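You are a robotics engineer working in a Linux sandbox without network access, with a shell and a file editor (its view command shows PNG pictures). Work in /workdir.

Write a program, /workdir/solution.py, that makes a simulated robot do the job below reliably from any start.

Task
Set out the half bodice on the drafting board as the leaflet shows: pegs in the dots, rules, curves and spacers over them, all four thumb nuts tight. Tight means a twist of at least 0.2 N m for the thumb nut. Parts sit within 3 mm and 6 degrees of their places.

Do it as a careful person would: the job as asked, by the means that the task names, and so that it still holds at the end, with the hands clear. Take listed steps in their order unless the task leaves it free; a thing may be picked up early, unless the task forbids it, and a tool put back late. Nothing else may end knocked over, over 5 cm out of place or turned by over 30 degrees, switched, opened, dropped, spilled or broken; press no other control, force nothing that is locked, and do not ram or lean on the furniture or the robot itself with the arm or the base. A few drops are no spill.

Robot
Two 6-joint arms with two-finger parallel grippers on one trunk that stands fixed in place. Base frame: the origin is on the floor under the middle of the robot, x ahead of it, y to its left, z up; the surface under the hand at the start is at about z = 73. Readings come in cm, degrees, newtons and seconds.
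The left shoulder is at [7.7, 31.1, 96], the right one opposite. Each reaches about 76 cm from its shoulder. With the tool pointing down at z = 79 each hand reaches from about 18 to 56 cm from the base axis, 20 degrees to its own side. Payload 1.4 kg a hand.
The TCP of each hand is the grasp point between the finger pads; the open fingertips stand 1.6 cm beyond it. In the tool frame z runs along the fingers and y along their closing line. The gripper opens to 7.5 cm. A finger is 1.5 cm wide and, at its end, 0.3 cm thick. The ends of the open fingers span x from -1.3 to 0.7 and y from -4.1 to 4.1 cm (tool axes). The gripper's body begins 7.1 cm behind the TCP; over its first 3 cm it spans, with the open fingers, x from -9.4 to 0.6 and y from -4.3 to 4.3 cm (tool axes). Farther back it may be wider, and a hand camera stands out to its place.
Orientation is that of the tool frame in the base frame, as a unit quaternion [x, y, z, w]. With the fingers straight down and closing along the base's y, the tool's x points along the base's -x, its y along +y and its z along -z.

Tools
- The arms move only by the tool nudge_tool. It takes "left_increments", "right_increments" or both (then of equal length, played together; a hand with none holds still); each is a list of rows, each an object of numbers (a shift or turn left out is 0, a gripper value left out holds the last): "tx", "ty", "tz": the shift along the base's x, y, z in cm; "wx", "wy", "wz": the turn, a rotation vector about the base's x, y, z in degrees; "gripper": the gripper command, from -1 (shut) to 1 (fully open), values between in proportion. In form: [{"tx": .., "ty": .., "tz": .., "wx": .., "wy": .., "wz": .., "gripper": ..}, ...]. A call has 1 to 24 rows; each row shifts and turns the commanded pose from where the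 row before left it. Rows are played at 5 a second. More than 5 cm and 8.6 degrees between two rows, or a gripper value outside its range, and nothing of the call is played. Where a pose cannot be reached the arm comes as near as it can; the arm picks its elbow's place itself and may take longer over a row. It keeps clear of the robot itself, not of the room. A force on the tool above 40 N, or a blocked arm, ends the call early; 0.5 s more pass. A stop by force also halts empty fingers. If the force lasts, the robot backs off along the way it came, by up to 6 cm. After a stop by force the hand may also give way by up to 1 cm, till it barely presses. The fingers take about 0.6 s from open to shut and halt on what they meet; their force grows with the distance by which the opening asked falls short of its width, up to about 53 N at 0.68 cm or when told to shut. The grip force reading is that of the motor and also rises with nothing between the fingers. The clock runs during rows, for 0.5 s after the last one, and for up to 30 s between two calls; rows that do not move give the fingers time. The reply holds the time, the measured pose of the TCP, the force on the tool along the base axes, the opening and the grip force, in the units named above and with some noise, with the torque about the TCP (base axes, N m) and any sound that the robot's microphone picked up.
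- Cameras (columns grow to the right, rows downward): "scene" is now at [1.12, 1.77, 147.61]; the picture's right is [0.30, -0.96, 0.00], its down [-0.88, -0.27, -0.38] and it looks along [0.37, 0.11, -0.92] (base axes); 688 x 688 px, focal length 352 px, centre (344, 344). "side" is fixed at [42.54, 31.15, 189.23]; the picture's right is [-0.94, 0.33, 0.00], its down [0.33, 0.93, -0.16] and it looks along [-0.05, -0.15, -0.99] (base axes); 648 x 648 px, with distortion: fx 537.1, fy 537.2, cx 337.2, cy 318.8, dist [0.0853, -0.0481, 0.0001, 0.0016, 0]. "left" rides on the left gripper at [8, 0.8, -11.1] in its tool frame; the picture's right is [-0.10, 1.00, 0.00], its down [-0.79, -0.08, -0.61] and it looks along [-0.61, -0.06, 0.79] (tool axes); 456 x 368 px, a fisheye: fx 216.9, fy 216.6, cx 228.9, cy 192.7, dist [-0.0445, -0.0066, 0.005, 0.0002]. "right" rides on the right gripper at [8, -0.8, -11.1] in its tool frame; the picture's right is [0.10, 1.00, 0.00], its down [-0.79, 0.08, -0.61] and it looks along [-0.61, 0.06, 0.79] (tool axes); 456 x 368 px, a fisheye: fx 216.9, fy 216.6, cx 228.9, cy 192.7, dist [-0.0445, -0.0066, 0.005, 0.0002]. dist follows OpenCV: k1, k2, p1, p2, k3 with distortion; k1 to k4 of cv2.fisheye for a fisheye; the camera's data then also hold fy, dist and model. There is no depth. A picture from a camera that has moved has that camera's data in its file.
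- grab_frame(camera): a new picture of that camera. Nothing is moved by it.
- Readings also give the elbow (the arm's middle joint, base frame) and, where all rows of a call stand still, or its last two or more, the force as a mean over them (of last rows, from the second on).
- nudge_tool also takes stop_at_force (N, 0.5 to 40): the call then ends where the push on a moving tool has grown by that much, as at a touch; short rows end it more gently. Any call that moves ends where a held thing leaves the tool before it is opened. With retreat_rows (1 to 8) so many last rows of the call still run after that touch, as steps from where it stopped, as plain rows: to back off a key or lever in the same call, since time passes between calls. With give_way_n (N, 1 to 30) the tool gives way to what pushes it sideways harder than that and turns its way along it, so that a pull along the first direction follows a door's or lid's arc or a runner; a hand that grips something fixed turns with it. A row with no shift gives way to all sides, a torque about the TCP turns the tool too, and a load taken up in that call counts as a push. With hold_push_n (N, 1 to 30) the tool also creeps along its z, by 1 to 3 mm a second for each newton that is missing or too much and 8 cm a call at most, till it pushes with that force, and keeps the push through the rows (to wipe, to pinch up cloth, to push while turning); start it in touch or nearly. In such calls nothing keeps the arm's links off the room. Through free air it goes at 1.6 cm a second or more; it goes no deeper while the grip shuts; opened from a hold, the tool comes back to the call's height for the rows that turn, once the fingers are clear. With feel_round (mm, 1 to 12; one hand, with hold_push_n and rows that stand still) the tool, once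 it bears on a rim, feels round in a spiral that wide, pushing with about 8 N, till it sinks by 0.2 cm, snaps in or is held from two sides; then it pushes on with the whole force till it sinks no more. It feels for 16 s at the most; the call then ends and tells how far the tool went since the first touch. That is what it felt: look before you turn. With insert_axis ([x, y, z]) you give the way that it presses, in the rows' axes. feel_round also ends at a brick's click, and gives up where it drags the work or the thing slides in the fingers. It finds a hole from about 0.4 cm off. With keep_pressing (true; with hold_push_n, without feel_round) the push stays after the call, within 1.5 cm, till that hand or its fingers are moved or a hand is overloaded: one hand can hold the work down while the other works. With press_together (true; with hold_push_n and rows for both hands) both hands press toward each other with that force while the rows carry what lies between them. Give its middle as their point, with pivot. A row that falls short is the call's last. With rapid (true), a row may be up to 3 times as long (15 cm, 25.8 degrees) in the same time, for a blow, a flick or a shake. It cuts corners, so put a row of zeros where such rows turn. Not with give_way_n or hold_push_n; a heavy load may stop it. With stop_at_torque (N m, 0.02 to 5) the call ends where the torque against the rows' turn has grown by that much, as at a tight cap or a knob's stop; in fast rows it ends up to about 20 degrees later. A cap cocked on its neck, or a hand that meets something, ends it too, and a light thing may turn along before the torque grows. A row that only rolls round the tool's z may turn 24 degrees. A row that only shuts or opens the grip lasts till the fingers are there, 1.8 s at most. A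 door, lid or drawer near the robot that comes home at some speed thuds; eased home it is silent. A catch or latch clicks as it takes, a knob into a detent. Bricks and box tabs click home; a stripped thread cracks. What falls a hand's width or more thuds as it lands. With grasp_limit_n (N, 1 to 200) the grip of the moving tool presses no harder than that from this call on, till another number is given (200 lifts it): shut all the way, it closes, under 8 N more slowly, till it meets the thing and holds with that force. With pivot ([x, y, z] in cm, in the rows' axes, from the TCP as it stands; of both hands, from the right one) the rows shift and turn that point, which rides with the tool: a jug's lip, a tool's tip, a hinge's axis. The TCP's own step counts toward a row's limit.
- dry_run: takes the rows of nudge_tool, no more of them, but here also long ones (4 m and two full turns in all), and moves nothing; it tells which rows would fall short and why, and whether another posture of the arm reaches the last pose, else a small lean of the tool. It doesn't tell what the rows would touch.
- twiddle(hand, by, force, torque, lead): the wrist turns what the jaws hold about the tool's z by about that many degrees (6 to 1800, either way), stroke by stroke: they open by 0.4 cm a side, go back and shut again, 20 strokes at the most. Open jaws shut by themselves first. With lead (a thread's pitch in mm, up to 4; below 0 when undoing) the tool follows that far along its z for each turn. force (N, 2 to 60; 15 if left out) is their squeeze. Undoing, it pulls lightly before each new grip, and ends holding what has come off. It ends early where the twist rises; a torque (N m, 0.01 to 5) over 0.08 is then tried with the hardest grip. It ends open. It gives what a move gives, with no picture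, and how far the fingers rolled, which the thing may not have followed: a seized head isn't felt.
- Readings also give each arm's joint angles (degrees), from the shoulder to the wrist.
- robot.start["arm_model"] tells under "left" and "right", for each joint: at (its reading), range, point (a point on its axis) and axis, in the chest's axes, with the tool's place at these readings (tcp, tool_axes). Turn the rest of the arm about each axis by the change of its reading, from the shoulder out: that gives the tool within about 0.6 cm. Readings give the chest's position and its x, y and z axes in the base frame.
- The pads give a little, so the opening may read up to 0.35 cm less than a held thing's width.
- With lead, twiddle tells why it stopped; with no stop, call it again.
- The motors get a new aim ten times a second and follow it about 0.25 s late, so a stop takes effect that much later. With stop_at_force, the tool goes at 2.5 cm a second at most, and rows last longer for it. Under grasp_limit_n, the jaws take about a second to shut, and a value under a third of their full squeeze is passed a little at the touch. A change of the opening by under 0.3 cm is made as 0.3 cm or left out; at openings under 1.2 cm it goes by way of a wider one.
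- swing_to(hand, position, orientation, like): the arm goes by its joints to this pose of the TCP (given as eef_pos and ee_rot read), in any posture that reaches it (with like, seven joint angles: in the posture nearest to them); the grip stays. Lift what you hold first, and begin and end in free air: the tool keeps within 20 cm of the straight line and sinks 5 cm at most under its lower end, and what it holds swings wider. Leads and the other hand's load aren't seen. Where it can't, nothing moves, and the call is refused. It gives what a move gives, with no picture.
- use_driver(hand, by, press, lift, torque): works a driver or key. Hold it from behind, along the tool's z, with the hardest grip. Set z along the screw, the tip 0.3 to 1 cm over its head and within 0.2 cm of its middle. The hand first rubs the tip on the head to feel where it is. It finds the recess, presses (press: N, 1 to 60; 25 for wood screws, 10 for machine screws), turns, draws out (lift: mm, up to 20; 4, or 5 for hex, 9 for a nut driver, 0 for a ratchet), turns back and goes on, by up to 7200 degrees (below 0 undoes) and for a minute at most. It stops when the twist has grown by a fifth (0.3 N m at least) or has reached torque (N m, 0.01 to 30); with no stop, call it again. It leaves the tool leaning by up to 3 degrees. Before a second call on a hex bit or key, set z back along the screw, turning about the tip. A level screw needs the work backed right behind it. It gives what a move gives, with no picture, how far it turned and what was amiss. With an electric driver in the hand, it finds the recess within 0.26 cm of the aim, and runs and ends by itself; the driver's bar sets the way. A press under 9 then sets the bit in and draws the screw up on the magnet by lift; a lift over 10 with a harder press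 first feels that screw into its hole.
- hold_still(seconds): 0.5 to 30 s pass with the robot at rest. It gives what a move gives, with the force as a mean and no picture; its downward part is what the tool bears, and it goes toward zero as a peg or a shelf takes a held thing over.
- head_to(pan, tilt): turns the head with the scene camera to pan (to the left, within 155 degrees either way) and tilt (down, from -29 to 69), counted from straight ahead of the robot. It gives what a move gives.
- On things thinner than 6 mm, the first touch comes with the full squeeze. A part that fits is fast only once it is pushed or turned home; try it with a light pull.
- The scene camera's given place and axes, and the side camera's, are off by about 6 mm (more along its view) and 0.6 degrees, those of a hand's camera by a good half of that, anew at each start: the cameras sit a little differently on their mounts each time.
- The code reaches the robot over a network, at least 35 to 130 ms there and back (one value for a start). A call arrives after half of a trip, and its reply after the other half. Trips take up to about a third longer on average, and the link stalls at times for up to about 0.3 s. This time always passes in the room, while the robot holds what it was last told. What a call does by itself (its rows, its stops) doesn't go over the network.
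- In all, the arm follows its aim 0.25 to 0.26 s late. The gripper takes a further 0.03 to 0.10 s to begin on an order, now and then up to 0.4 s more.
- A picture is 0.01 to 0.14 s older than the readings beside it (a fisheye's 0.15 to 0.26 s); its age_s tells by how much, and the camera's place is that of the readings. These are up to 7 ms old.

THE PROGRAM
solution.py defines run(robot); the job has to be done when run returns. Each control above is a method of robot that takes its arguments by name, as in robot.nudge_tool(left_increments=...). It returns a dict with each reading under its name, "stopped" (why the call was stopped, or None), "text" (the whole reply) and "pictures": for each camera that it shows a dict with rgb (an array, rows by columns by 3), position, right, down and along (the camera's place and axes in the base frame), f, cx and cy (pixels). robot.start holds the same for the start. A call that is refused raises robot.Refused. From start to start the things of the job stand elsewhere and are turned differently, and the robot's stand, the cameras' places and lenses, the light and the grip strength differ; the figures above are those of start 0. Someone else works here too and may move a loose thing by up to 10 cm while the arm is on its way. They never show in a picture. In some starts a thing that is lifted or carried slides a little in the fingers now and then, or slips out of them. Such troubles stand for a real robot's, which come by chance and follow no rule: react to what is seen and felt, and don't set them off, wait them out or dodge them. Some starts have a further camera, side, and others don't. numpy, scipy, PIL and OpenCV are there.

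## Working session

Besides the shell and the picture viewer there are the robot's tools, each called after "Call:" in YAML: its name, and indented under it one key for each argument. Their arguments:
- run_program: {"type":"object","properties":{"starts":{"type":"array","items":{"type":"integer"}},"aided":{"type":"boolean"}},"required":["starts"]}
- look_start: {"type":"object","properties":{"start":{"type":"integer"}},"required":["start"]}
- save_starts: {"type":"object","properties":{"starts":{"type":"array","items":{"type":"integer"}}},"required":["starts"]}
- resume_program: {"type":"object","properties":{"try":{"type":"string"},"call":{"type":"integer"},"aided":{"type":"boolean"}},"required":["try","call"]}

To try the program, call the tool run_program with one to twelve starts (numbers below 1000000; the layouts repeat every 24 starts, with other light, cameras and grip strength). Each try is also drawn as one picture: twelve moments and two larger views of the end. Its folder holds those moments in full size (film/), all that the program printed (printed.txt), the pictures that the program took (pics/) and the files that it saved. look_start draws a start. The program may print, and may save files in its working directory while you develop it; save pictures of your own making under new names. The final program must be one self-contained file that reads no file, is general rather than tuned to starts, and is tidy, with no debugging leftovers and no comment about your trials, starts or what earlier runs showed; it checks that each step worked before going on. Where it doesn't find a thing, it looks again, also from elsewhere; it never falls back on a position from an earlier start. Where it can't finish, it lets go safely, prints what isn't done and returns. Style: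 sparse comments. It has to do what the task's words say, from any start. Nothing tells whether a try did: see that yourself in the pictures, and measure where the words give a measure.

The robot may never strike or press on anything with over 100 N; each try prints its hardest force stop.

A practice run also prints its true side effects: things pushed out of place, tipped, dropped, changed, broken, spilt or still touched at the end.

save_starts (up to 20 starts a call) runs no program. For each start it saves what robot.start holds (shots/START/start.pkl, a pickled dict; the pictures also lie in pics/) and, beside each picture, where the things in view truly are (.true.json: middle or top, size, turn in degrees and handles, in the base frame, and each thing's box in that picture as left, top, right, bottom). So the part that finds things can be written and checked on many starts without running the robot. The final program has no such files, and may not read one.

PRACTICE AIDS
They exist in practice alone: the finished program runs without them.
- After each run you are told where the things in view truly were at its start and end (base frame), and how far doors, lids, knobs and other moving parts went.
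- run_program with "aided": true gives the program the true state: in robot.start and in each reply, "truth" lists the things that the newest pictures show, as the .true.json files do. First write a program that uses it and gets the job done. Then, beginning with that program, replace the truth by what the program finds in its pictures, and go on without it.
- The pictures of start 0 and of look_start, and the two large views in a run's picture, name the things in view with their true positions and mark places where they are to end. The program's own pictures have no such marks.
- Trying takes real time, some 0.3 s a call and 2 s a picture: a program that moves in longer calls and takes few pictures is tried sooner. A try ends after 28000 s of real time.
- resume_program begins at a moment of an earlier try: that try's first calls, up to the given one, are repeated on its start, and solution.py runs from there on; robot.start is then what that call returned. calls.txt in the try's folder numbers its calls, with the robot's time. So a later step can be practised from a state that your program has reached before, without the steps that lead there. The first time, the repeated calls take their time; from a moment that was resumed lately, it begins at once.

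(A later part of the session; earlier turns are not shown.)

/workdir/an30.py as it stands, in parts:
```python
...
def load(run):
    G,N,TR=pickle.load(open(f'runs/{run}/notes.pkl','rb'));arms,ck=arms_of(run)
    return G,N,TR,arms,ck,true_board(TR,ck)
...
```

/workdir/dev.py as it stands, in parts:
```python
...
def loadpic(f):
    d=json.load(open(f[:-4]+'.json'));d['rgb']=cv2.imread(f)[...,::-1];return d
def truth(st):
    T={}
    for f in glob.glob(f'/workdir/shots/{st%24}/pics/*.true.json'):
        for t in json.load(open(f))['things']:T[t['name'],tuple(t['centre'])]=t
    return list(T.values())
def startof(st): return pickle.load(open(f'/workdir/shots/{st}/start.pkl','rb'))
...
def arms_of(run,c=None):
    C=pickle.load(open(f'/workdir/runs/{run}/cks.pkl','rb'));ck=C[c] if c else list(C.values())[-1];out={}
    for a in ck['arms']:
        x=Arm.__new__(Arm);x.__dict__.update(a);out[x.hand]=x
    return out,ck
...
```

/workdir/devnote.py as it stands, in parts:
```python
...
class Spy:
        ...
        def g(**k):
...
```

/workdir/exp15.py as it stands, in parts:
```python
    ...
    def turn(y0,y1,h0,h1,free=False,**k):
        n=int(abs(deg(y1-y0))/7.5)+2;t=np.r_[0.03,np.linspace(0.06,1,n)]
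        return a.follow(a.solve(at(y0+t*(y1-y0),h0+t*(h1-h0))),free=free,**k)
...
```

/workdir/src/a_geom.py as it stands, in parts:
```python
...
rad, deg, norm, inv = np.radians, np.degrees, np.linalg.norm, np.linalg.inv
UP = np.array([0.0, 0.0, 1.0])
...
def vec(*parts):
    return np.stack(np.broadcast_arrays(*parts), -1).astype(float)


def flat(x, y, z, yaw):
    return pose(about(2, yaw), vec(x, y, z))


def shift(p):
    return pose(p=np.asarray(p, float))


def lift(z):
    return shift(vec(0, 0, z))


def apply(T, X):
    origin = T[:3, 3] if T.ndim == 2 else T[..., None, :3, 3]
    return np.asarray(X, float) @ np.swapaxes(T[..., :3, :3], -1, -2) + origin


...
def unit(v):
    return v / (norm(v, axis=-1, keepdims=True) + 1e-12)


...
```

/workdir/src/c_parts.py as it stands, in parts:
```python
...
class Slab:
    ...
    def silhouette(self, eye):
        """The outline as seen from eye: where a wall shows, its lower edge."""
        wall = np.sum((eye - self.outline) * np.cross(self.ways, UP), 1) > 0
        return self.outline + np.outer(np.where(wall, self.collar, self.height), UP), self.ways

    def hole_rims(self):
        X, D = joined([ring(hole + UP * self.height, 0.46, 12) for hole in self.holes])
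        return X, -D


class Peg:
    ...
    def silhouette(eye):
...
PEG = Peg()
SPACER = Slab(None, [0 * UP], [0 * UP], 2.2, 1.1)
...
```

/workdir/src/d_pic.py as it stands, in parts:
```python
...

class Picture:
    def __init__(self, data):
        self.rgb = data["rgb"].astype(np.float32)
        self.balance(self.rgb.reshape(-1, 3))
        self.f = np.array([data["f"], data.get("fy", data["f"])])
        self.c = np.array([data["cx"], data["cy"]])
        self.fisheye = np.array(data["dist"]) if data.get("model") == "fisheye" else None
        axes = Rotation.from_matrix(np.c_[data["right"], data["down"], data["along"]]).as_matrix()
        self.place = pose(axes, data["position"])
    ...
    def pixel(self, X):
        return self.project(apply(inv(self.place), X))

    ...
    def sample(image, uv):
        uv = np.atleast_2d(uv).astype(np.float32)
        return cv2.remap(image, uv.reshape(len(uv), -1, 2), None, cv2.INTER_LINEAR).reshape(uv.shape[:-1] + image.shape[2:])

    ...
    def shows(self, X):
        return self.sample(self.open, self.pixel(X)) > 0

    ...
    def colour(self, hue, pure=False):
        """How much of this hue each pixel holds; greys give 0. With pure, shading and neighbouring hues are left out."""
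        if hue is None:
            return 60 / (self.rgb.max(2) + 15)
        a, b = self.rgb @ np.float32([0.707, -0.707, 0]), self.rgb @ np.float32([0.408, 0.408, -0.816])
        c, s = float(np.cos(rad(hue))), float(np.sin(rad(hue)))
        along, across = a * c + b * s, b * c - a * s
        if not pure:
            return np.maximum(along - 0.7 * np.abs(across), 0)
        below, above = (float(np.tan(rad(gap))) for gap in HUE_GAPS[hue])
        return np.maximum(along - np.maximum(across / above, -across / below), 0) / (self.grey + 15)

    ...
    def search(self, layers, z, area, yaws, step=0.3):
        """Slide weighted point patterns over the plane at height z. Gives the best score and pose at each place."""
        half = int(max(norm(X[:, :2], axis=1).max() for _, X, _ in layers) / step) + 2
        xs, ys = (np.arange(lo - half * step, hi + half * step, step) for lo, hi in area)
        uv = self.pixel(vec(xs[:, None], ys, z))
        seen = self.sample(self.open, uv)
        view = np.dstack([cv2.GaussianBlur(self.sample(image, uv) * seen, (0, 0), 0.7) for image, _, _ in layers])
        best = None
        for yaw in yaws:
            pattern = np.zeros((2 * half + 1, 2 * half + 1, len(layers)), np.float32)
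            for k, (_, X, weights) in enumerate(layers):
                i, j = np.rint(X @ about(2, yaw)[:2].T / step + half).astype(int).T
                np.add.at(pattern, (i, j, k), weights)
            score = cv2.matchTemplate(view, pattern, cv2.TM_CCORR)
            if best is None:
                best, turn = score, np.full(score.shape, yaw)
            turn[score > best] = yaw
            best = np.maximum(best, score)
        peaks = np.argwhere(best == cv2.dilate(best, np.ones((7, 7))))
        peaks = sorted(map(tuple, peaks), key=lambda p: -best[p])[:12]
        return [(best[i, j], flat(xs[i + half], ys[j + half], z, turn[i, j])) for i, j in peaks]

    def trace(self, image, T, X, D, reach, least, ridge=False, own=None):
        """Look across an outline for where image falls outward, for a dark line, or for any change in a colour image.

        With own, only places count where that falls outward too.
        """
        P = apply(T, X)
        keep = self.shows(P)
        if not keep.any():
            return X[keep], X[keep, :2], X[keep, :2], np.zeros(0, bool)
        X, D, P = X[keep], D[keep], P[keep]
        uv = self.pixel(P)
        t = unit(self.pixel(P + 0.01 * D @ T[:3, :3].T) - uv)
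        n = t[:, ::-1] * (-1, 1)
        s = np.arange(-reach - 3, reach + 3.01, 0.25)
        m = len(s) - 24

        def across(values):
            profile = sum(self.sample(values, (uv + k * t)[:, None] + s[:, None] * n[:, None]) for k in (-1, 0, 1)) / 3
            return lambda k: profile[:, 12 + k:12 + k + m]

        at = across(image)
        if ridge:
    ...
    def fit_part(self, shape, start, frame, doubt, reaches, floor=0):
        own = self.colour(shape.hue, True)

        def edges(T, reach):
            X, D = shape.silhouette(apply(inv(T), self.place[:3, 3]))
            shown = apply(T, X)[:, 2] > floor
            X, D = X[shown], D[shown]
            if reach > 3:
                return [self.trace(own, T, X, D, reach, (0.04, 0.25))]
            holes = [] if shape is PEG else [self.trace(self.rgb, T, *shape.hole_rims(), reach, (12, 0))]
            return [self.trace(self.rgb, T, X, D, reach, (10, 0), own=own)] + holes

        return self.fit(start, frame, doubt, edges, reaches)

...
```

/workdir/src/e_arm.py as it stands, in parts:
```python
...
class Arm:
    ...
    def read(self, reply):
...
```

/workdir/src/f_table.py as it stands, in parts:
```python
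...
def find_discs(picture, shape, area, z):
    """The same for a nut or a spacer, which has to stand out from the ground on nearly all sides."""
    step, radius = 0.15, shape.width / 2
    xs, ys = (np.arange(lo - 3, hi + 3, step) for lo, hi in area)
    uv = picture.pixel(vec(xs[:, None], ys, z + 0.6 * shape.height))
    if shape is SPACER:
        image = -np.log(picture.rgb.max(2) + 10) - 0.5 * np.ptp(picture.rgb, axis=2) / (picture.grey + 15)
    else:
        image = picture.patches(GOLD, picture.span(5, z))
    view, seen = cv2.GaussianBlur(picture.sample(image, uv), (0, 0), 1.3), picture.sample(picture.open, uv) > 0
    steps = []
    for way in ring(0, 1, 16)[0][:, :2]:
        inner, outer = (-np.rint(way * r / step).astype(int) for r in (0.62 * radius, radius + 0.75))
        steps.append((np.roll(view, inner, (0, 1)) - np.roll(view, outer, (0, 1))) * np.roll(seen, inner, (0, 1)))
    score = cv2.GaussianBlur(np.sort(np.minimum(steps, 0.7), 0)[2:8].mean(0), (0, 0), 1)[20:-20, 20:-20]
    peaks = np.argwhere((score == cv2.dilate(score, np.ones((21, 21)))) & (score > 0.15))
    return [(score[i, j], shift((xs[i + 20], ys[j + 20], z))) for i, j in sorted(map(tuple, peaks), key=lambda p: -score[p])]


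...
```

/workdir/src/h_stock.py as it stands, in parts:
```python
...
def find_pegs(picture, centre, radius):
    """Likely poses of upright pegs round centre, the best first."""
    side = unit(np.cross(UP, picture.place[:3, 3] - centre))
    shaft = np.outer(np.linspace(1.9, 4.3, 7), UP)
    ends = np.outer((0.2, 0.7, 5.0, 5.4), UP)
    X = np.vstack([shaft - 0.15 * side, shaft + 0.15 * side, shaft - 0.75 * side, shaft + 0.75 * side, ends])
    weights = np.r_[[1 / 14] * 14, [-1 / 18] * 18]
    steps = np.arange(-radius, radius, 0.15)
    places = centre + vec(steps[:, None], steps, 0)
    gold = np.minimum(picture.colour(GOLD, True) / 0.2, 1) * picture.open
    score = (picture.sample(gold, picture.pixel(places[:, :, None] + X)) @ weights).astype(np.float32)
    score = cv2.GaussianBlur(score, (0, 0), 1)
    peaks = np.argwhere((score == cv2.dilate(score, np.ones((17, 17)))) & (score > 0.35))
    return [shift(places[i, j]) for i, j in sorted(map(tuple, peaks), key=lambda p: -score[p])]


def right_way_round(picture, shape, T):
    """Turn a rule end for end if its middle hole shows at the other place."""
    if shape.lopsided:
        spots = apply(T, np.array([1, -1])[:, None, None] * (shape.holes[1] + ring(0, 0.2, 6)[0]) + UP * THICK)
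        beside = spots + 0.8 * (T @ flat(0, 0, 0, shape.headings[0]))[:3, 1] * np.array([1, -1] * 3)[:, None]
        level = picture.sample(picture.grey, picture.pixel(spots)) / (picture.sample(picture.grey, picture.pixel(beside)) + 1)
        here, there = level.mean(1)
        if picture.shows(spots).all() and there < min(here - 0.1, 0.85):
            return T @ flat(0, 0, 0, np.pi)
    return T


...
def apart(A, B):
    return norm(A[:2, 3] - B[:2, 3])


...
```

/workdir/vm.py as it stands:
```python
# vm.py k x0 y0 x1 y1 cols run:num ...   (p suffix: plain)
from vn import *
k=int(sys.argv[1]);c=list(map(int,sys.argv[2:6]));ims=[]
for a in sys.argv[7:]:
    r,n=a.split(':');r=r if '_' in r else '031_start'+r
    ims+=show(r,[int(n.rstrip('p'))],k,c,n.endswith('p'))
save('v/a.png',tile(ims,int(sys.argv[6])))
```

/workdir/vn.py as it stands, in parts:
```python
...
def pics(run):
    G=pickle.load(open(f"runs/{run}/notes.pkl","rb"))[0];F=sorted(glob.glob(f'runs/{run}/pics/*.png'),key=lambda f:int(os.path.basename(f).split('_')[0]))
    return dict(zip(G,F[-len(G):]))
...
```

```bash
cd /workdir; cat > an36.py <<'E'
from vn import *
run=sys.argv[1]
for d in sorted(glob.glob(f'runs/{run}_start*'),key=lambda s:int(s.split('start')[1])):
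    st=int(d.split('start')[1]);G,N,TR=pickle.load(open(d+'/notes.pkl','rb'));T0=truth(st);seen=set();ev=[]
    for c in sorted(TR):
        for t in TR[c]:
            n=t['name'];p=np.array(t['centre'])
            if abs(p[2]-73.4)>.35 and 'board' not in n and not('peg' in n and abs(p[2]-75.8)<.05 and p[0]>50): continue
            o=[norm(p-u['centre']) for u in T0 if u['name']==n]
            key=(n,tuple(np.round(p)))
            if o and min(o)>.6 and key not in seen: seen.add(key);ev.append((n[:9],c,p.tolist(),round(min(o),1)))
    print(st,ev[:8],sorted({t['name'] for c in TR for t in TR[c]}-{t['name'] for t in T0}))
E
python3 an36.py 031; python3 an30.py 031 2 7 11 12 | cut -c1-130
```

```text
1 [('brass peg', 396, [60.9, 14.3, 75.8], np.float64(0.7))] []
2 [('brass peg', 8, [59.3, 24.4, 75.8], np.float64(3.9)), ('brass peg', 436, [59.8, 24.5, 75.8], np.float64(3.9)), ('teal shou', 2038, [56.9, -21.8, 73.4], np.float64(1.0))] []
3 [] []
4 [] []
5 [] []
6 [('brass peg', 350, [57.7, 33.3, 75.8], np.float64(0.7)), ('brass peg', 378, [56.4, 17.3, 75.8], np.float64(0.7))] []
7 [] []
8 [] []
9 [] []
10 [] []
11 [] []
12 [] []
2 peg     l t10 gz  6.8 err [-3.5  0.6 -4.4] sd [0.1 0.4 0.1] 2 dips [0.6, 0.53, 0.6, 0.49, 0.53, 0.42, 0.53, 0.4]
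2 peg     l t 0 gz  0.2 err [ 1.2 -0.3  1. ] sd [0.2 0.4 0.4] 3 dips [0.5]
2 peg     l t 0 gz  1.8 err [ 0.9 -0.5  1.4] sd [0. 0. 0.] 1 dips [1.05]
2 peg     l t 0 gz -6.8 err [-0.1  0.6 -0.4] sd [0. 0. 0.] 1 dips []
2 peg     l t 0 gz -0.4 err [ 0.8 -0.1  0.8] sd [0.2 0.2 0.3] 2 dips [0.04, 0.61]
2 peg     l t 0 gz  4.9 err [-0.2 -0.3 -1.2] sd [0. 0. 0.] 1 dips []
2 peg     l t 0 gz -0.9 err [ 1.4 -0.2  1.4] sd [0.  0.3 0.2] 4 dips [0.05, 0.02, 0.59]
2 peg     l t10 gz -11.1 err [-0.1  0.5  0.8] sd [0.1 0.2 0.5] 2 dips [0.49]
2 green   r t 0 gz  1.2 err [0.3 0.2 0.5] sd [0.3 0.1 0.2] 2 dips [0.84, 0.79, 0.65, 0.42, 0.56, 0.44, 0.1, 0.02]
2 green   r t 0 gz  1.2 err [0.5 0.3 0.2] sd [0.1 0.1 0.3] 4 dips [0.98]
2 red     l t 0 gz -0.8 err [ 1.8 -0.1  1.1] sd [1.4 0.5 0.3] 4 dips [0.63]
2 blue    l t 0 gz -1.2 err [ 0.5 -0.3  1.5] sd [0.1 0.4 0.2] 2 dips [0.82]
2 spacer  l t 0 gz -1.1 err [ 1.1 -0.4  2.1] sd [0.1 0.2 0.2] 2 dips [-0.11, -0.07, -0.06, -0.18, -0.15, -0.15, 0.4]
2 spacer  l t 0 gz -1.1 err [1.4 0.3 2. ] sd [0.1 0.1 0. ] 2 dips [-0.01, -0.05, -0.04, -0.11, -0.05, -0.03, -0.02, -0.1]
2 spacer  l t 0 gz -0.2 err [ 1.2 -0.7  1. ] sd [0.5 0.3 0.2] 3 dips [0.53]
2 spacer  l t28 gz -0.9 err [3.9 1.2 2.2] sd [0. 0. 0.] 1 dips [-0.05, -0.07, 0.49]
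2 orange  l t 0 gz  0.3 err [ 1.1 -0.1  1.2] sd [1.5 0.4 0.3] 6 dips [-0.09, -0.1, 0.49]
2 yellow  l t 0 gz -0.8 err [-0.6 -1.   1.2] sd [0.3 0.5 0.4] 3 dips [0.46, -0.03, 0.39, 0.68, 0.07, 0.6, 0.4, 0.54]
2 yellow  l t 0 gz -0.8 err [-0.   0.1  1.7] sd [0.6 0.5 0.2] 5 dips [0.82, -0.09, 0.38, -0.1, -0.13, 0.88, 0.3]
2 purple  l t28 gz  0.6 err [-1.1 -1.6 -0.2] sd [0.2 0.6 0.2] 5 dips [0.65]
2 pink    r t20 gz  2.5 err [-2.2 -0.3 -1.6] sd [0. 0. 0.] 1 dips [0.15, 0.26, 0.47, 1.25]
2 teal    r t20 gz  2.6 err [-2.1  0.6 -1.9] sd [0. 0. 0.] 1 dips []
2 teal    l t 0 gz -0.5 err [ 0.1 -0.3  0.3] sd [0. 0. 0.] 1 dips [0.78]
7 peg     l t 0 gz  1.9 err [-0.2  0.1 -1.2] sd [0.2 0.4 0.2] 3 dips [0.7]
7 peg     l t 0 gz -1.0 err [-0.1 -0.9 -0.9] sd [0. 0. 0.] 1 dips [0.48]
7 peg     l t 0 gz  1.6 err [-0.8  0.6 -1.4] sd [0. 0. 0.] 1 dips [0.19, 0.19, 0.2, 0.51]
7 peg     l t 0 gz  1.9 err [ 0.6  0.1 -2.6] sd [0. 0. 0.] 1 dips [0.26, 0.26, 0.24, 0.27, 0.26, 0.24, 0.21, 0.57]
7 peg     l t 0 gz -0.8 err [-0.8 -0.6 -1.1] sd [0.1 0.2 0.1] 2 dips [0.74]
7 green   l t 0 gz  1.4 err [-0.9 -0.6 -0.3] sd [0.2 0.3 0.1] 3 dips [0.56, 0.7, 0.48, 0.56, 0.51]
7 red     l t 0 gz  2.2 err [-0.  -0.3 -0.1] sd [0.1 0.3 0.4] 2 dips [0.67]
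7 blue    l t10 gz  0.3 err [ 0.4 -0.5  0.8] sd [0. 0. 0.] 1 dips [0.84]
7 spacer  l t 0 gz  1.5 err [-0.3 -0.2 -1.1] sd [0. 0. 0.] 1 dips [0.42]
7 spacer  l t20 gz  1.8 err [-1.2  0.  -0.4] sd [0. 0. 0.] 1 dips [0.18, 0.59]
7 orange  l t48 gz  2.0 err [-1.3  0.  -0.3] sd [0. 0. 0.] 1 dips []
7 orange  l t 0 gz  1.4 err [-1.1  0.2  0.4] sd [0. 0. 0.] 1 dips [0.41]
7 yellow  l t 0 gz  1.1 err [-0.4 -0.2  0.2] sd [0.2 0.  0.1] 2 dips [0.61, 0.81, 0.57, 0.48, 0.58, 0.63, 0.49, 0.46]
7 yellow  l t 0 gz  0.6 err [-0.8 -0.1  0.6] sd [0. 0. 0.] 1 dips [0.4, 0.33, 0.26]
7 purple  r t10 gz  0.7 err [-0.3 -0.6 -0.8] sd [0. 0. 0.] 1 dips []
7 purple  l t 0 gz  0.7 err [-0.6 -0.4 -0.3] sd [0.1 0.2 0.1] 3 dips [0.48]
7 pink    r t28 gz -0.1 err [0.4 0.5 0. ] sd [0.1 0.4 0. ] 2 dips [0.88]
7 teal    r t 0 gz  0.0 err [-0.3 -0.1  0. ] sd [0. 0. 0.] 1 dips []
7 teal    l t 0 gz  0.8 err [-0.1 -0.1 -0.7] sd [0. 0. 0.] 1 dips [0.49, 0.44]
11 peg     l t10 gz  0.8 err [ 0.2 -0.5  0.2] sd [0. 0. 0.] 1 dips [0.84]
11 peg     l t10 gz  0.8 err [ 0.8 -0.5  0.3] sd [0.1 0.4 0.1] 2 dips [0.73]
11 peg     l t10 gz  2.3 err [ 0.3 -0.3  0.4] sd [0.1 0.1 0.3] 3 dips [0.46]
11 peg     l t10 gz -1.1 err [-0.8 -0.2 -0.4] sd [0.3 0.  0. ] 2 dips [0.53]
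11 peg     l t 0 gz  1.3 err [ 0.7 -0.1  0.9] sd [0.4 0.3 0.4] 2 dips [0.46]
11 green   r t 0 gz  0.1 err [-0.3  0.4  0.1] sd [0.2 0.  0. ] 2 dips [0.89, 0.42, 0.42, 0.78, 0.82, 0.62, 0.44, 0.43]
11 green   l t 0 gz  1.0 err [-0.1 -0.2 -0.3] sd [0.2 0.2 0.2] 4 dips [0.44, 0.8]
11 red     l t 0 gz  0.3 err [0.1 0.3 0.6] sd [0. 0. 0.] 1 dips [0.45]
11 blue    l t 0 gz  0.1 err [ 0.6 -0.2  1.7] sd [0.2 0.1 0.2] 2 dips [0.78]
11 spacer  l t20 gz  0.8 err [0.2 0.  0.1] sd [0.  0.4 0. ] 2 dips [0.45]
11 orange  l t10 gz  0.5 err [-0.5 -0.  -0. ] sd [0.3 0.3 0. ] 2 dips [0.41]
11 yellow  l t 0 gz  0.2 err [-1.2  0.   1. ] sd [0. 0. 0.] 1 dips [0.7, 0.44, 0.25, 0.44, 0.45, 0.49, 0.47, 0.8]
11 yellow  l t 0 gz  0.1 err [ 1.  -0.2  0.8] sd [0.2 0.1 0.5] 2 dips [-0.11, 0.45, -0.14, -0.09, -0.1, 0.48, 0.4]
11 purple  l t10 gz  0.6 err [-0.3 -0.6 -0.4] sd [0.  0.5 0.1] 2 dips [0.41]
11 pink    r t20 gz  0.8 err [-1.   0.2 -0.9] sd [0.4 0.2 0.3] 7 dips [0.31, 1.29, 0.26, 0.51]
11 teal    r t10 gz  1.1 err [-0.8 -0.3 -0.7] sd [0. 0. 0.] 1 dips []
11 teal    l t 0 gz  0.7 err [-0.4 -0.3  0.1] sd [0.6 0.4 0.1] 5 dips [0.53]
12 peg     l t10 gz -0.1 err [ 0.3 -0.1 -0.4] sd [0. 0. 0.] 1 dips [0.61]
12 peg     l t10 gz  1.1 err [-0.3  0.5  0.1] sd [0.2 0.1 0. ] 2 dips [0.65]
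12 peg     l t 0 gz  0.6 err [ 0.2 -0.8 -0. ] sd [0.4 0.2 0.2] 5 dips [0.58]
12 peg     l t 0 gz  1.2 err [ 0.4 -0.3 -0.2] sd [0.4 0.3 0.2] 3 dips [0.6]
12 peg     l t 0 gz -3.1 err [ 0.6  0.  -0.2] sd [0.2 0.1 0.1] 2 dips [0.52]
12 green   l t 0 gz  0.4 err [0.1 0.5 0.2] sd [0.4 0.4 0.2] 3 dips [0.56, 0.75, 0.42, 0.75, 0.47]
12 red     l t 0 gz  0.5 err [0.  0.1 0.1] sd [0.2 0.1 0.2] 2 dips [0.65]
12 blue    l t 0 gz  0.2 err [ 0.6  0.2 -0.1] sd [0. 0. 0.] 1 dips [0.57]
12 spacer  l t20 gz  0.1 err [-0.2 -0.   0.6] sd [0.3 0.2 0.1] 2 dips [0.78]
12 spacer  l t20 gz -0.0 err [0.3 0.5 0.8] sd [0.1 0.2 0.1] 2 dips [0.41]
12 orange  l t 0 gz  0.5 err [-0.  -0.   0.3] sd [0.7 0.4 0.3] 3 dips [0.49]
12 yellow  l t 0 gz -0.0 err [-0.4 -0.3  0. ] sd [0.4 0.  0.1] 3 dips [0.53, 0.23, -0.09, 0.45, 0.19, 0.45, 0.21, 0.13]
12 yellow  l t 0 gz  0.2 err [-0.8  0.1 -0.2] sd [0.1 0.6 0.1] 2 dips [0.58, 0.47, 0.54, 0.54, 0.28, 0.49, 0.24, 0.02]
```

```bash
cd /workdir; for k in spacer nut peg; do for w in sight held; do echo $k $w; grep -h " $w #[0-9]* $k" runs/031_start*/notes.txt | awk '{printf "%.1f\n",$7}' | sort | uniq -c | awk '{printf "%s:%s ",$2,$1}'; echo; done; done; for s in 1 2 3 4 5 6 7 8 9 10 11 12; do grep " held #[0-9]* \(spacer\|nut\|peg\)" runs/031_start$s/notes.txt | awk -v s=$s '$7<0.6{print s,$5,$6,$7}' | awk '!seen[$3]++' ; done; python3 - <<'E'
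from dev import *
s=startof(0);print([j['range'] for j in s['arm_model']['left']['joints']] if 'joints' in s['arm_model']['left'] else s['arm_model']['left'])
E
grep -l 'elbow\|LOW' exp*.py
```

```text
spacer sight
0.0:8 0.1:6 0.2:9 0.3:7 0.5:3 0.6:8 0.7:4 0.8:5 0.9:12 1.0:36 
spacer held
0.4:2 0.5:15 0.6:38 0.7:33 0.8:23 0.9:34 1.0:31 
nut sight
0.0:5 0.6:2 0.7:4 0.8:28 0.9:9 1.0:2 
nut held
0.4:11 0.5:138 0.6:49 0.7:31 0.8:40 0.9:10 1.0:1 
peg sight
0.0:1 0.3:5 0.4:7 0.5:11 0.6:9 0.7:31 0.8:25 0.9:45 1.0:36 
peg held
0.4:1 0.5:34 0.6:111 0.7:126 0.8:74 0.9:14 
1 #163 peg 0.53
2 #275 peg 0.58
2 #972 spacer 0.48
3 #143 peg 0.53
3 #370 spacer 0.56
4 #189 peg 0.55
5 #224 peg 0.55
6 #378 peg 0.50
6 #673 spacer 0.54
7 #100 peg 0.58
7 #1310 nut 0.57
8 #246 peg 0.58
10 #106 peg 0.55
10 #622 spacer 0.44
11 #122 peg 0.58
11 #1519 nut 0.55
12 #198 peg 0.55
{'at': [-33.22, 5.92, 0.0, 94.71, 79.37, 90.46, -32.89], 'range': [[-148.0, 173.0], [-88.0, 118.0], [0.0, 0.0], [2.0, 175.0], [-88.0, 88.0], [2.0, 178.0], [-118.0, 118.0]], 'point': [[6.0, 30.0, -4.09], [7.67, 31.09, 0.0], [7.67, 31.09, 0.0], [9.95, 32.59, 26.26], [31.02, 46.38, 27.64], [34.33, 48.55, 20.24], [31.01, 46.41, 16.71]], 'axis': [[0.0, 0.0, -1.0], [-0.5479, 0.8366, 0.0], [0.0, 0.0, 0.0], [-0.5479, 0.8366, 0.0], [-0.5479, 0.8366, 0.0], [0.8366, 0.5479, 0.0001], [0.0043, -0.0067, 1.0]], 'slides': [False, False, False, False, False, False, False], 'tcp': [26.55, 46.47, 3.63], 'tool_axes': [[-1.0, -0.0058, 0.0043], [-0.0058, 1.0, 0.0067], [-0.0043, 0.0067, -1.0]]}
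```

```bash
cd /workdir; python3 vm.py 3 170 110 290 220 4 2:972 3:370 6:673 10:622 7:1310 11:1519 3:143 6:378 6:637 10:652 8:731 4:413
```

```text
(no output)
```

View /workdir/v/a.png

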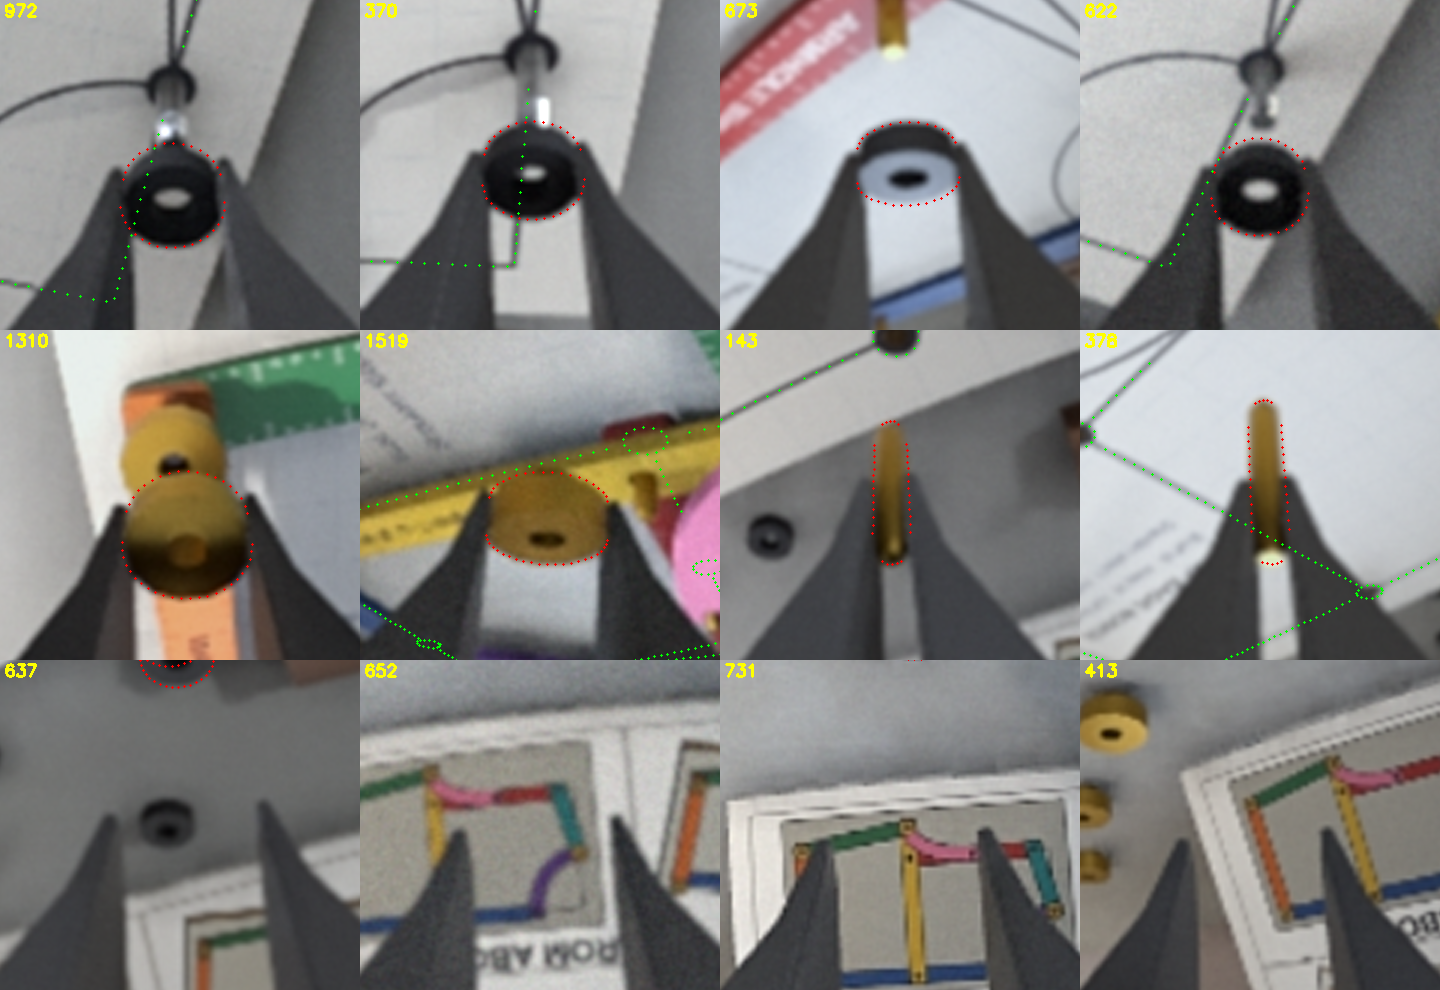

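```bash
cd /workdir; cp -r src src_031; python3 - <<'E'
import re
def sub(f,a,b):
    s=open(f).read();assert s.count(a)==1,(f,a,s.count(a));open(f,'w').write(s.replace(a,b))
sub('src/c_parts.py','''    def hole_rims(self):''','''    def wall_top(self, eye):
        wall = np.sum(unit((eye - self.outline) * (1, 1, 0)) * np.cross(self.ways, UP), 1) > 0.4
        return self.outline[wall] + UP * self.height, self.ways[wall]

    def hole_rims(self):''')
sub('src/d_pic.py','''        own = self.colour(shape.hue, True)

        def edges(T, reach):
            X, D = shape.silhouette(apply(inv(T), self.place[:3, 3]))
            shown = apply(T, X)[:, 2] > floor
            X, D = X[shown], D[shown]
            if reach > 3:
                return [self.trace(own, T, X, D, reach, (0.04, 0.25))]
            holes = [] if shape is PEG else [self.trace(self.rgb, T, *shape.hole_rims(), reach, (12, 0))]
            return [self.trace(self.rgb, T, X, D, reach, (10, 0), own=own)] + holes
''','''        own = None if shape is SPACER else self.colour(shape.hue, True)

        def edges(T, reach):
            eye = apply(inv(T), self.place[:3, 3])
            X, D = shape.silhouette(eye)
            shown = apply(T, X)[:, 2] > floor
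            X, D = X[shown], D[shown]
            if shape is SPACER:
                return [self.trace(self.grey, T, X, -D, min(reach, 2.5), (5, 0.1)),
                        self.trace(self.grey, T, *shape.wall_top(eye), min(reach, 2), (12, 0.25)),
                        self.trace(self.rgb, T, *shape.hole_rims(), min(reach, 2), (12, 0))]
            if reach > 3:
                return [self.trace(own, T, X, D, reach, (0.04, 0.25))]
            holes = [] if shape is PEG else [self.trace(self.rgb, T, *shape.hole_rims(), reach, (12, 0))]
            return [self.trace(self.rgb, T, X, D, reach, (10, 0), own=own)] + holes
''')
sub('src/d_pic.py','''        if hue is None:
            return 60 / (self.rgb.max(2) + 15)
''','')
sub('src/d_pic.py','''        uv = self.pixel(P)
        t = unit(self.pixel(P + 0.01 * D @ T[:3, :3].T) - uv)
        n = t[:, ::-1] * (-1, 1)
''','''        uv, t, n = self.edge_axes(T, X, D)
''')
sub('src/d_pic.py','''        P = apply(T, X)
        keep = self.shows(P)
        if not keep.any():
            return X[keep], X[keep, :2], X[keep, :2], np.zeros(0, bool)
        X, D, P = X[keep], D[keep], P[keep]
''','''        keep = self.shows(apply(T, X)) if len(X) else np.zeros(0, bool)
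        X, D = X[keep], D[keep]
        if not len(X):
            return X, X[:, :2], X[:, :2], np.zeros(0, bool)
''')
sub('src/d_pic.py','''    def trace(self, image''','''    def edge_axes(self, T, X, D):
        """The pixels of an outline, and there the ways along it and outward."""
        uv = self.pixel(apply(T, X))
        t = unit(self.pixel(apply(T, X + 0.01 * D)) - uv)
        return uv, t, t[:, ::-1] * (-1, 1)

    def trace(self, image''')
sub('src/h_stock.py','''def right_way_round''','''def find_spacers(picture, known, radius):
    """The same for a spacer: it shows by its rims, since its top may gleam like the table."""
    eye, steps = apply(inv(known), picture.place[:3, 3]), np.arange(-radius, radius, 0.08)
    offsets, level = vec(steps[:, None], steps, 0), np.log(picture.rgb.max(2) + 20)

    def rises(X, D):
        n = picture.edge_axes(known, X, D)[2]
        uv = picture.pixel(apply(known, X) + offsets[:, :, None])
        rise = picture.sample(level, uv + 1.3 * n) - picture.sample(level, uv - 1.3 * n)
        return np.clip(rise / 0.3, -1, 1) * picture.sample(picture.open, uv)

    rims = [rises(*SPACER.silhouette(eye)), np.abs(rises(*SPACER.hole_rims()))]
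    if len(SPACER.wall_top(eye)[0]):
        rims.append(-rises(*SPACER.wall_top(eye)))
    score = np.concatenate(rims, 2).mean(2).astype(np.float32)
    return [shift(known[:3, 3] + offsets[p]) for p in summits(score, 21, 0.25)]


def right_way_round''')
sub('src/h_stock.py','''    peaks = np.argwhere((score == cv2.dilate(score, np.ones((17, 17)))) & (score > 0.35))
    return [shift(places[i, j]) for i, j in sorted(map(tuple, peaks), key=lambda p: -score[p])]''','''    return [shift(places[p]) for p in summits(score, 17, 0.35)]''')
sub('src/f_table.py','''    peaks = np.argwhere((score == cv2.dilate(score, np.ones((21, 21)))) & (score > 0.15))
    return [(score[i, j], shift((xs[i + 20], ys[j + 20], z))) for i, j in sorted(map(tuple, peaks), key=lambda p: -score[p])]''','''    return [(score[i, j], shift((xs[i + 20], ys[j + 20], z))) for i, j in summits(score, 21, 0.15)]''')
sub('src/d_pic.py','''        peaks = np.argwhere(best == cv2.dilate(best, np.ones((7, 7))))
        peaks = sorted(map(tuple, peaks), key=lambda p: -best[p])[:12]
        return [(best[i, j], flat(xs[i + half], ys[j + half], z, turn[i, j])) for i, j in peaks]''','''        return [(best[i, j], flat(xs[i + half], ys[j + half], z, turn[i, j])) for i, j in summits(best, 7, -np.inf)]''')
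sub('src/d_pic.py','''class Picture:''','''def summits(score, size, least):
    """Where the highest local peaks of a map lie, the best first."""
    peaks = np.argwhere((score == cv2.dilate(score, np.ones((size, size)))) & (score > least))
    return sorted(map(tuple, peaks), key=lambda p: -score[p])[:16]


class Picture:''')
E
cat > an37.py <<'E'
from vn import *
ims=[]
for st in range(2,13):
    run=f'031_start{st}';G,N,TR=pickle.load(open(f'runs/{run}/notes.pkl','rb'));P=pics(run);arms,ck=arms_of(run);done=set()
    L={}
    for l in open(f'runs/{run}/notes.txt'):
        w=l.split()
        if len(w)>6 and w[3]=='sight' and w[5]=='spacer': L[int(w[4][1:])]=float(w[6])
    for tag,m,place,op,name,T in N[::-1]:
        if tag!='sight' or name!='spacer' or m in done: continue
        done.add(m);p=Picture(loadpic(P[m]));p.place=place;known=shift(T[:3,3]+(.3,-.2,0))
        t0=time.time();g=sorted(find_spacers(p,known,4),key=lambda g:apart(g,known));t0=time.time()-t0
        r=[]
        for guess in g[:2]:
            F,share,count,left=p.fit_part(SPACER,guess,guess@lift(.8),(rad(.2),rad(.2),1e-4,.4,.4,.03),(6,4,2.5,1.5),72.9)
            r.append('%.2f %s'%(share,((F-T)[:2,3]*10).round(1)))
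        if L[m]<.8: print(st,m,'old',L[m],len(g),r,'%.1fs'%t0)
        else: ims.append((share:=float(r[0].split()[0]) if r else 0,r[:1]))
print(sorted(ims)[:12],len(ims))
E
python3 an37.py
```

```text
2 1221 old 0.55 2 ['0.44 [-0.1 -0.3]', '0.12 [ 14.4 -10.4]'] 0.1s
2 1183 old 0.7 2 ['0.62 [-0.  -0.2]', '0.16 [18.6  0.1]'] 0.0s
4 464 old 0.17 0 [] 0.0s
4 456 old 0.13 0 [] 0.0s
4 450 old 0.19 0 [] 0.0s
4 413 old 0.7 2 ['0.98 [-0.3  0.1]', '0.24 [12.  -8.1]'] 0.0s
4 407 old 0.15 0 [] 0.0s
4 385 old 0.57 2 ['1.00 [-0.1  0.1]', '0.18 [-10.8 -41.8]'] 0.0s
4 383 old 0.6 2 ['0.97 [-0.3  0.1]', '0.17 [-13.3 -41.1]'] 0.0s
4 376 old 0.23 1 ['0.68 [8.4 2.6]'] 0.0s
5 652 old 0.19 1 ['0.19 [-11.8  28.9]'] 0.0s
5 583 old 0.13 1 ['0.19 [33.5 -0.6]'] 0.0s
5 577 old 0.17 3 ['0.17 [5.9 0.2]', '0.20 [-13.1 -15.1]'] 0.0s
5 571 old 0.13 1 ['0.19 [ 5.7 26. ]'] 0.0s
5 507 old 0.0 1 ['0.80 [3.4 0.4]'] 0.0s
6 664 old 0.79 2 ['0.85 [-0.4  0.4]', '0.19 [-16.7   9.1]'] 0.0s
6 642 old 0.53 5 ['0.71 [-0.4 -0.2]', '0.19 [13.8 -5.5]'] 0.0s
6 639 old 0.51 3 ['0.71 [-0.6 -0.2]', '0.17 [12.2 -7.3]'] 0.0s
6 637 old 0.66 3 ['0.78 [-0.3  0.3]', '0.15 [12.7 -5.2]'] 0.0s
8 731 old 0.62 2 ['0.97 [-0.  0.]', '0.14 [14.5  0.8]'] 0.0s
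8 725 old 0.0 0 [] 0.0s
8 718 old 0.0 2 ['0.78 [-0.   0.4]', '0.10 [ -7.9 -12.6]'] 0.0s
10 657 old 0.53 6 ['0.80 [-0.4 -0.6]', '0.19 [13.3 -3.3]'] 0.0s
10 654 old 0.6 6 ['0.66 [-0.1 -0.2]', '0.10 [17.2  1.2]'] 0.0s
10 652 old 0.77 2 ['0.83 [-0.5  0.1]', '0.29 [14.2 -0.9]'] 0.0s
10 616 old 0.7 3 ['0.53 [-0.1 -0.1]', '0.14 [ 4.9 14.1]'] 0.0s
10 613 old 0.6 3 ['0.60 [0.3 0.7]', '0.22 [13.5  7.5]'] 0.0s
12 442 old 0.79 3 ['0.95 [-0.   0.1]', '0.19 [11.9 -9.1]'] 0.0s
12 440 old 0.6 3 ['0.95 [-0.1  0.1]', '0.19 [12.3 -8. ]'] 0.0s
12 406 old 0.6 1 ['0.95 [-0.2  0.1]'] 0.0s
[(0.69, ['0.69 [0.  0.1]']), (0.69, ['0.69 [0.  0.1]']), (0.71, ['0.71 [0.  0.1]']), (0.72, ['0.72 [0. 0.]']), (0.75, ['0.75 [ 0. -0.]']), (0.75, ['0.75 [-0.1 -0. ]']), (0.75, ['0.75 [0.1 0. ]']), (0.75, ['0.75 [0.1 0.2]']), (0.75, ['0.75 [0.5 0.2]']), (0.76, ['0.76 [ 0.1 -0.1]']), (0.76, ['0.76 [-0.1  0.2]']), (0.76, ['0.76 [0.  0.2]'])] 50
```

```bash
cd /workdir; sed -n '/PLAN the thumb nut at the under/,$p' runs/031_start11/notes.txt | grep -v 'CHECK\| stock \|TRUTH\|MISSED\| held ' | cut -c1-150 | head -42; grep -h ' board #' runs/031_start*/notes.txt | awk '{v=($6>0)?$7/$6:0; if($6<0.7) print $0}' | cut -c1-70 | head -20; grep -h ' board #' runs/031_start*/notes.txt | wc -l
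```

```text
c1556 t2401 w2698 PLAN the thumb nut at the under point right True 8.43 tilt 20.00 [30. 70. 46. 42. -3.  4.] [ 67.  60.  54.  61. -23. -77.]
c1561 t2417 w2705 sight #1561 nut 0.73 40 [0.03 0.02] moved [ 1.11 -1.48] 0.00
c1563 t2420 w2707 sight #1563 nut 0.78 43 [0.03 0.02] moved [-0.94 -0.3 ] -0.00
c1565 t2423 w2709 grip nut off [-0.22 -0.81 -3.47] width 2.66
c1570 t2433 w2718 board #1570  0.96 55 moved [-0.57  0.73  0.24]
c1570 t2433 w2718 aim step [-1.51 -1.23 -0.  ] miss 7.89 over 1.59
c1573 t2436 w2723 board #1573  0.85 47 moved [-0.12  2.34  0.81]
c1573 t2436 w2723 aim step [-0.42  0.11 -0.  ] miss 1.92 over 0.23
c1576 t2440 w2728 board #1576  0.85 46 moved [-0.17  1.07  0.34]
c1576 t2440 w2728 aim step [0.38 0.16 0.  ] miss 1.75 over 0.82
c1581 t2446 w2734 board #1581  0.87 46 moved [-0.55  1.73  0.61]
c1581 t2446 w2734 aim step [ 0.04 -0.12  0.  ] miss 0.42 over 0.59
c1584 t2451 w2752 dip 0.19 [0.56 0.36] [0.7, 0.6, 8.2]
c1585 t2454 w2768 thread -0.03 [-2.96  0.93] [3.8, 5.8, 4.7] [-0.16, 0.05, 0.07]
c1588 t2455 w2774 board #1588  1.00 36 moved [-1.24  2.7   1.75]
c1588 t2455 w2774 aim step [-2.48 -0.94  0.  ] miss 10.97 over 0.91
c1591 t2462 w2780 board #1591  0.85 45 moved [-0.1   0.19  0.11]
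c1591 t2462 w2780 aim step [0.51 0.84 0.  ] miss 3.52 over 0.64
c1594 t2465 w2783 board #1594  0.98 53 moved [ 0.04 -0.89 -0.3 ]
c1594 t2465 w2783 aim step [0.32 0.21 0.  ] miss 1.57 over 1.10
c1603 t2478 w2793 board #1603  0.93 51 moved [-0.49  0.45  0.17]
c1603 t2478 w2793 aim step [-0.21 -0.29 -0.  ] miss 1.32 over 1.08
c1609 t2487 w2799 board #1609  0.95 52 moved [-0.5   1.22  0.39]
c1609 t2487 w2799 aim step [-0.21 -0.11 -0.  ] miss 1.02 over 0.72
c1611 t2488 w2801 board #1611  0.96 53 moved [-0.46  1.21  0.45]
c1611 t2488 w2801 aim step [ 0.04 -0.01  0.  ] miss 0.17 over 0.72
c1613 t2491 w2813 dip 0.62 [ 1.17 -0.03] [-4.8, -11.2, 4.3]
c1614 t2495 w2830 thread 0.42 [-0.28  1.43] [2.6, 5.6, 0.5] [0.0, -0.07, 0.06]
c1614 t2495 w2830 strokes 10.00 200.00
c1618 t2504 w2837 SHORT left_eef_pos: [7.67, 59.5, 98.07]
c1619 t2505 w2837 SHORT left_eef_pos: [7.67, 59.5, 98.07]
c1619 t2505 w2837 back [0.08 0.1  1.2 ] 3.76
c1619 t2505 w2837 TROUBLE the nut is not on its stud
c1626 t2521 w2846 TROUBLE nothing for the thumb nut at the under point is in sight and in reach
c1627 t2521 w2848 TROUBLE nothing for the thumb nut at the under point is in sight and in reach
c1628 t2521 w2850 TROUBLE nothing for the thumb nut at the under point is in sight and in reach
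c1629 t2521 w2851 TROUBLE nothing for the thumb nut at the under point is in sight and in reach
c1630 t2521 w2853 TROUBLE nothing for the thumb nut at the under point is in sight and in reach
c1631 t2521 w2855 TROUBLE nothing for the thumb nut at the under point is in sight and in reach
c1632 t2521 w2856 TROUBLE nothing for the thumb nut at the under point is in sight and in reach
c1633 t2521 w2858 TROUBLE nothing for the thumb nut at the under point is in sight and in reach
c1634 t2521 w2859 EXC Traceback (most recent call last):
c447 t735 w554 board #447  0.65 156 moved [-0.29 -0.69  0.45]
c450 t738 w556 board #450  0.66 164 moved [-0.25 -0.6   0.23]
c456 t747 w562 board #456  0.66 168 moved [-0.1 -0.4  0.2]
c458 t748 w563 board #458  0.67 171 moved [-1.37 -0.3  -0.46]
c471 t768 w575 board #471  0.68 171 moved [-0.14 -0.35 -0.05]
c481 t777 w587 board #481  0.67 162 moved [-0.3  -0.61  0.35]
c489 t789 w596 board #489  0.66 162 moved [-0.07 -1.33  0.75]
c605 t987 w771 board #605  0.56 62 moved None
c607 t989 w773 board #607  0.59 58 moved None
c615 t1001 w782 board #615  0.59 56 moved None
c1904 t2701 w3231 board #1904  0.56 14 moved None
c358 t638 w454 board #358  0.62 39 moved [ 0.26  0.65 -0.36]
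c364 t646 w461 board #364  0.65 41 moved [ 0.13  0.54 -0.13]
c380 t612 w440 board #380  0.68 125 moved [-0.02  0.17  0.48]
c387 t622 w448 board #387  0.65 126 moved [-0.13  0.06  0.28]
c397 t635 w459 board #397  0.66 124 moved [-0.3  -0.27  0.18]
c412 t655 w475 board #412  0.67 124 moved [-0.2  -0.16  0.17]
c417 t660 w480 board #417  0.69 155 moved [-0.7  -0.13 -0.24]
c422 t665 w485 board #422  0.68 130 moved [-0.76 -0.82  0.46]
c427 t670 w490 board #427  0.69 159 moved [-0.57 -0.07 -0.25]
1689
```

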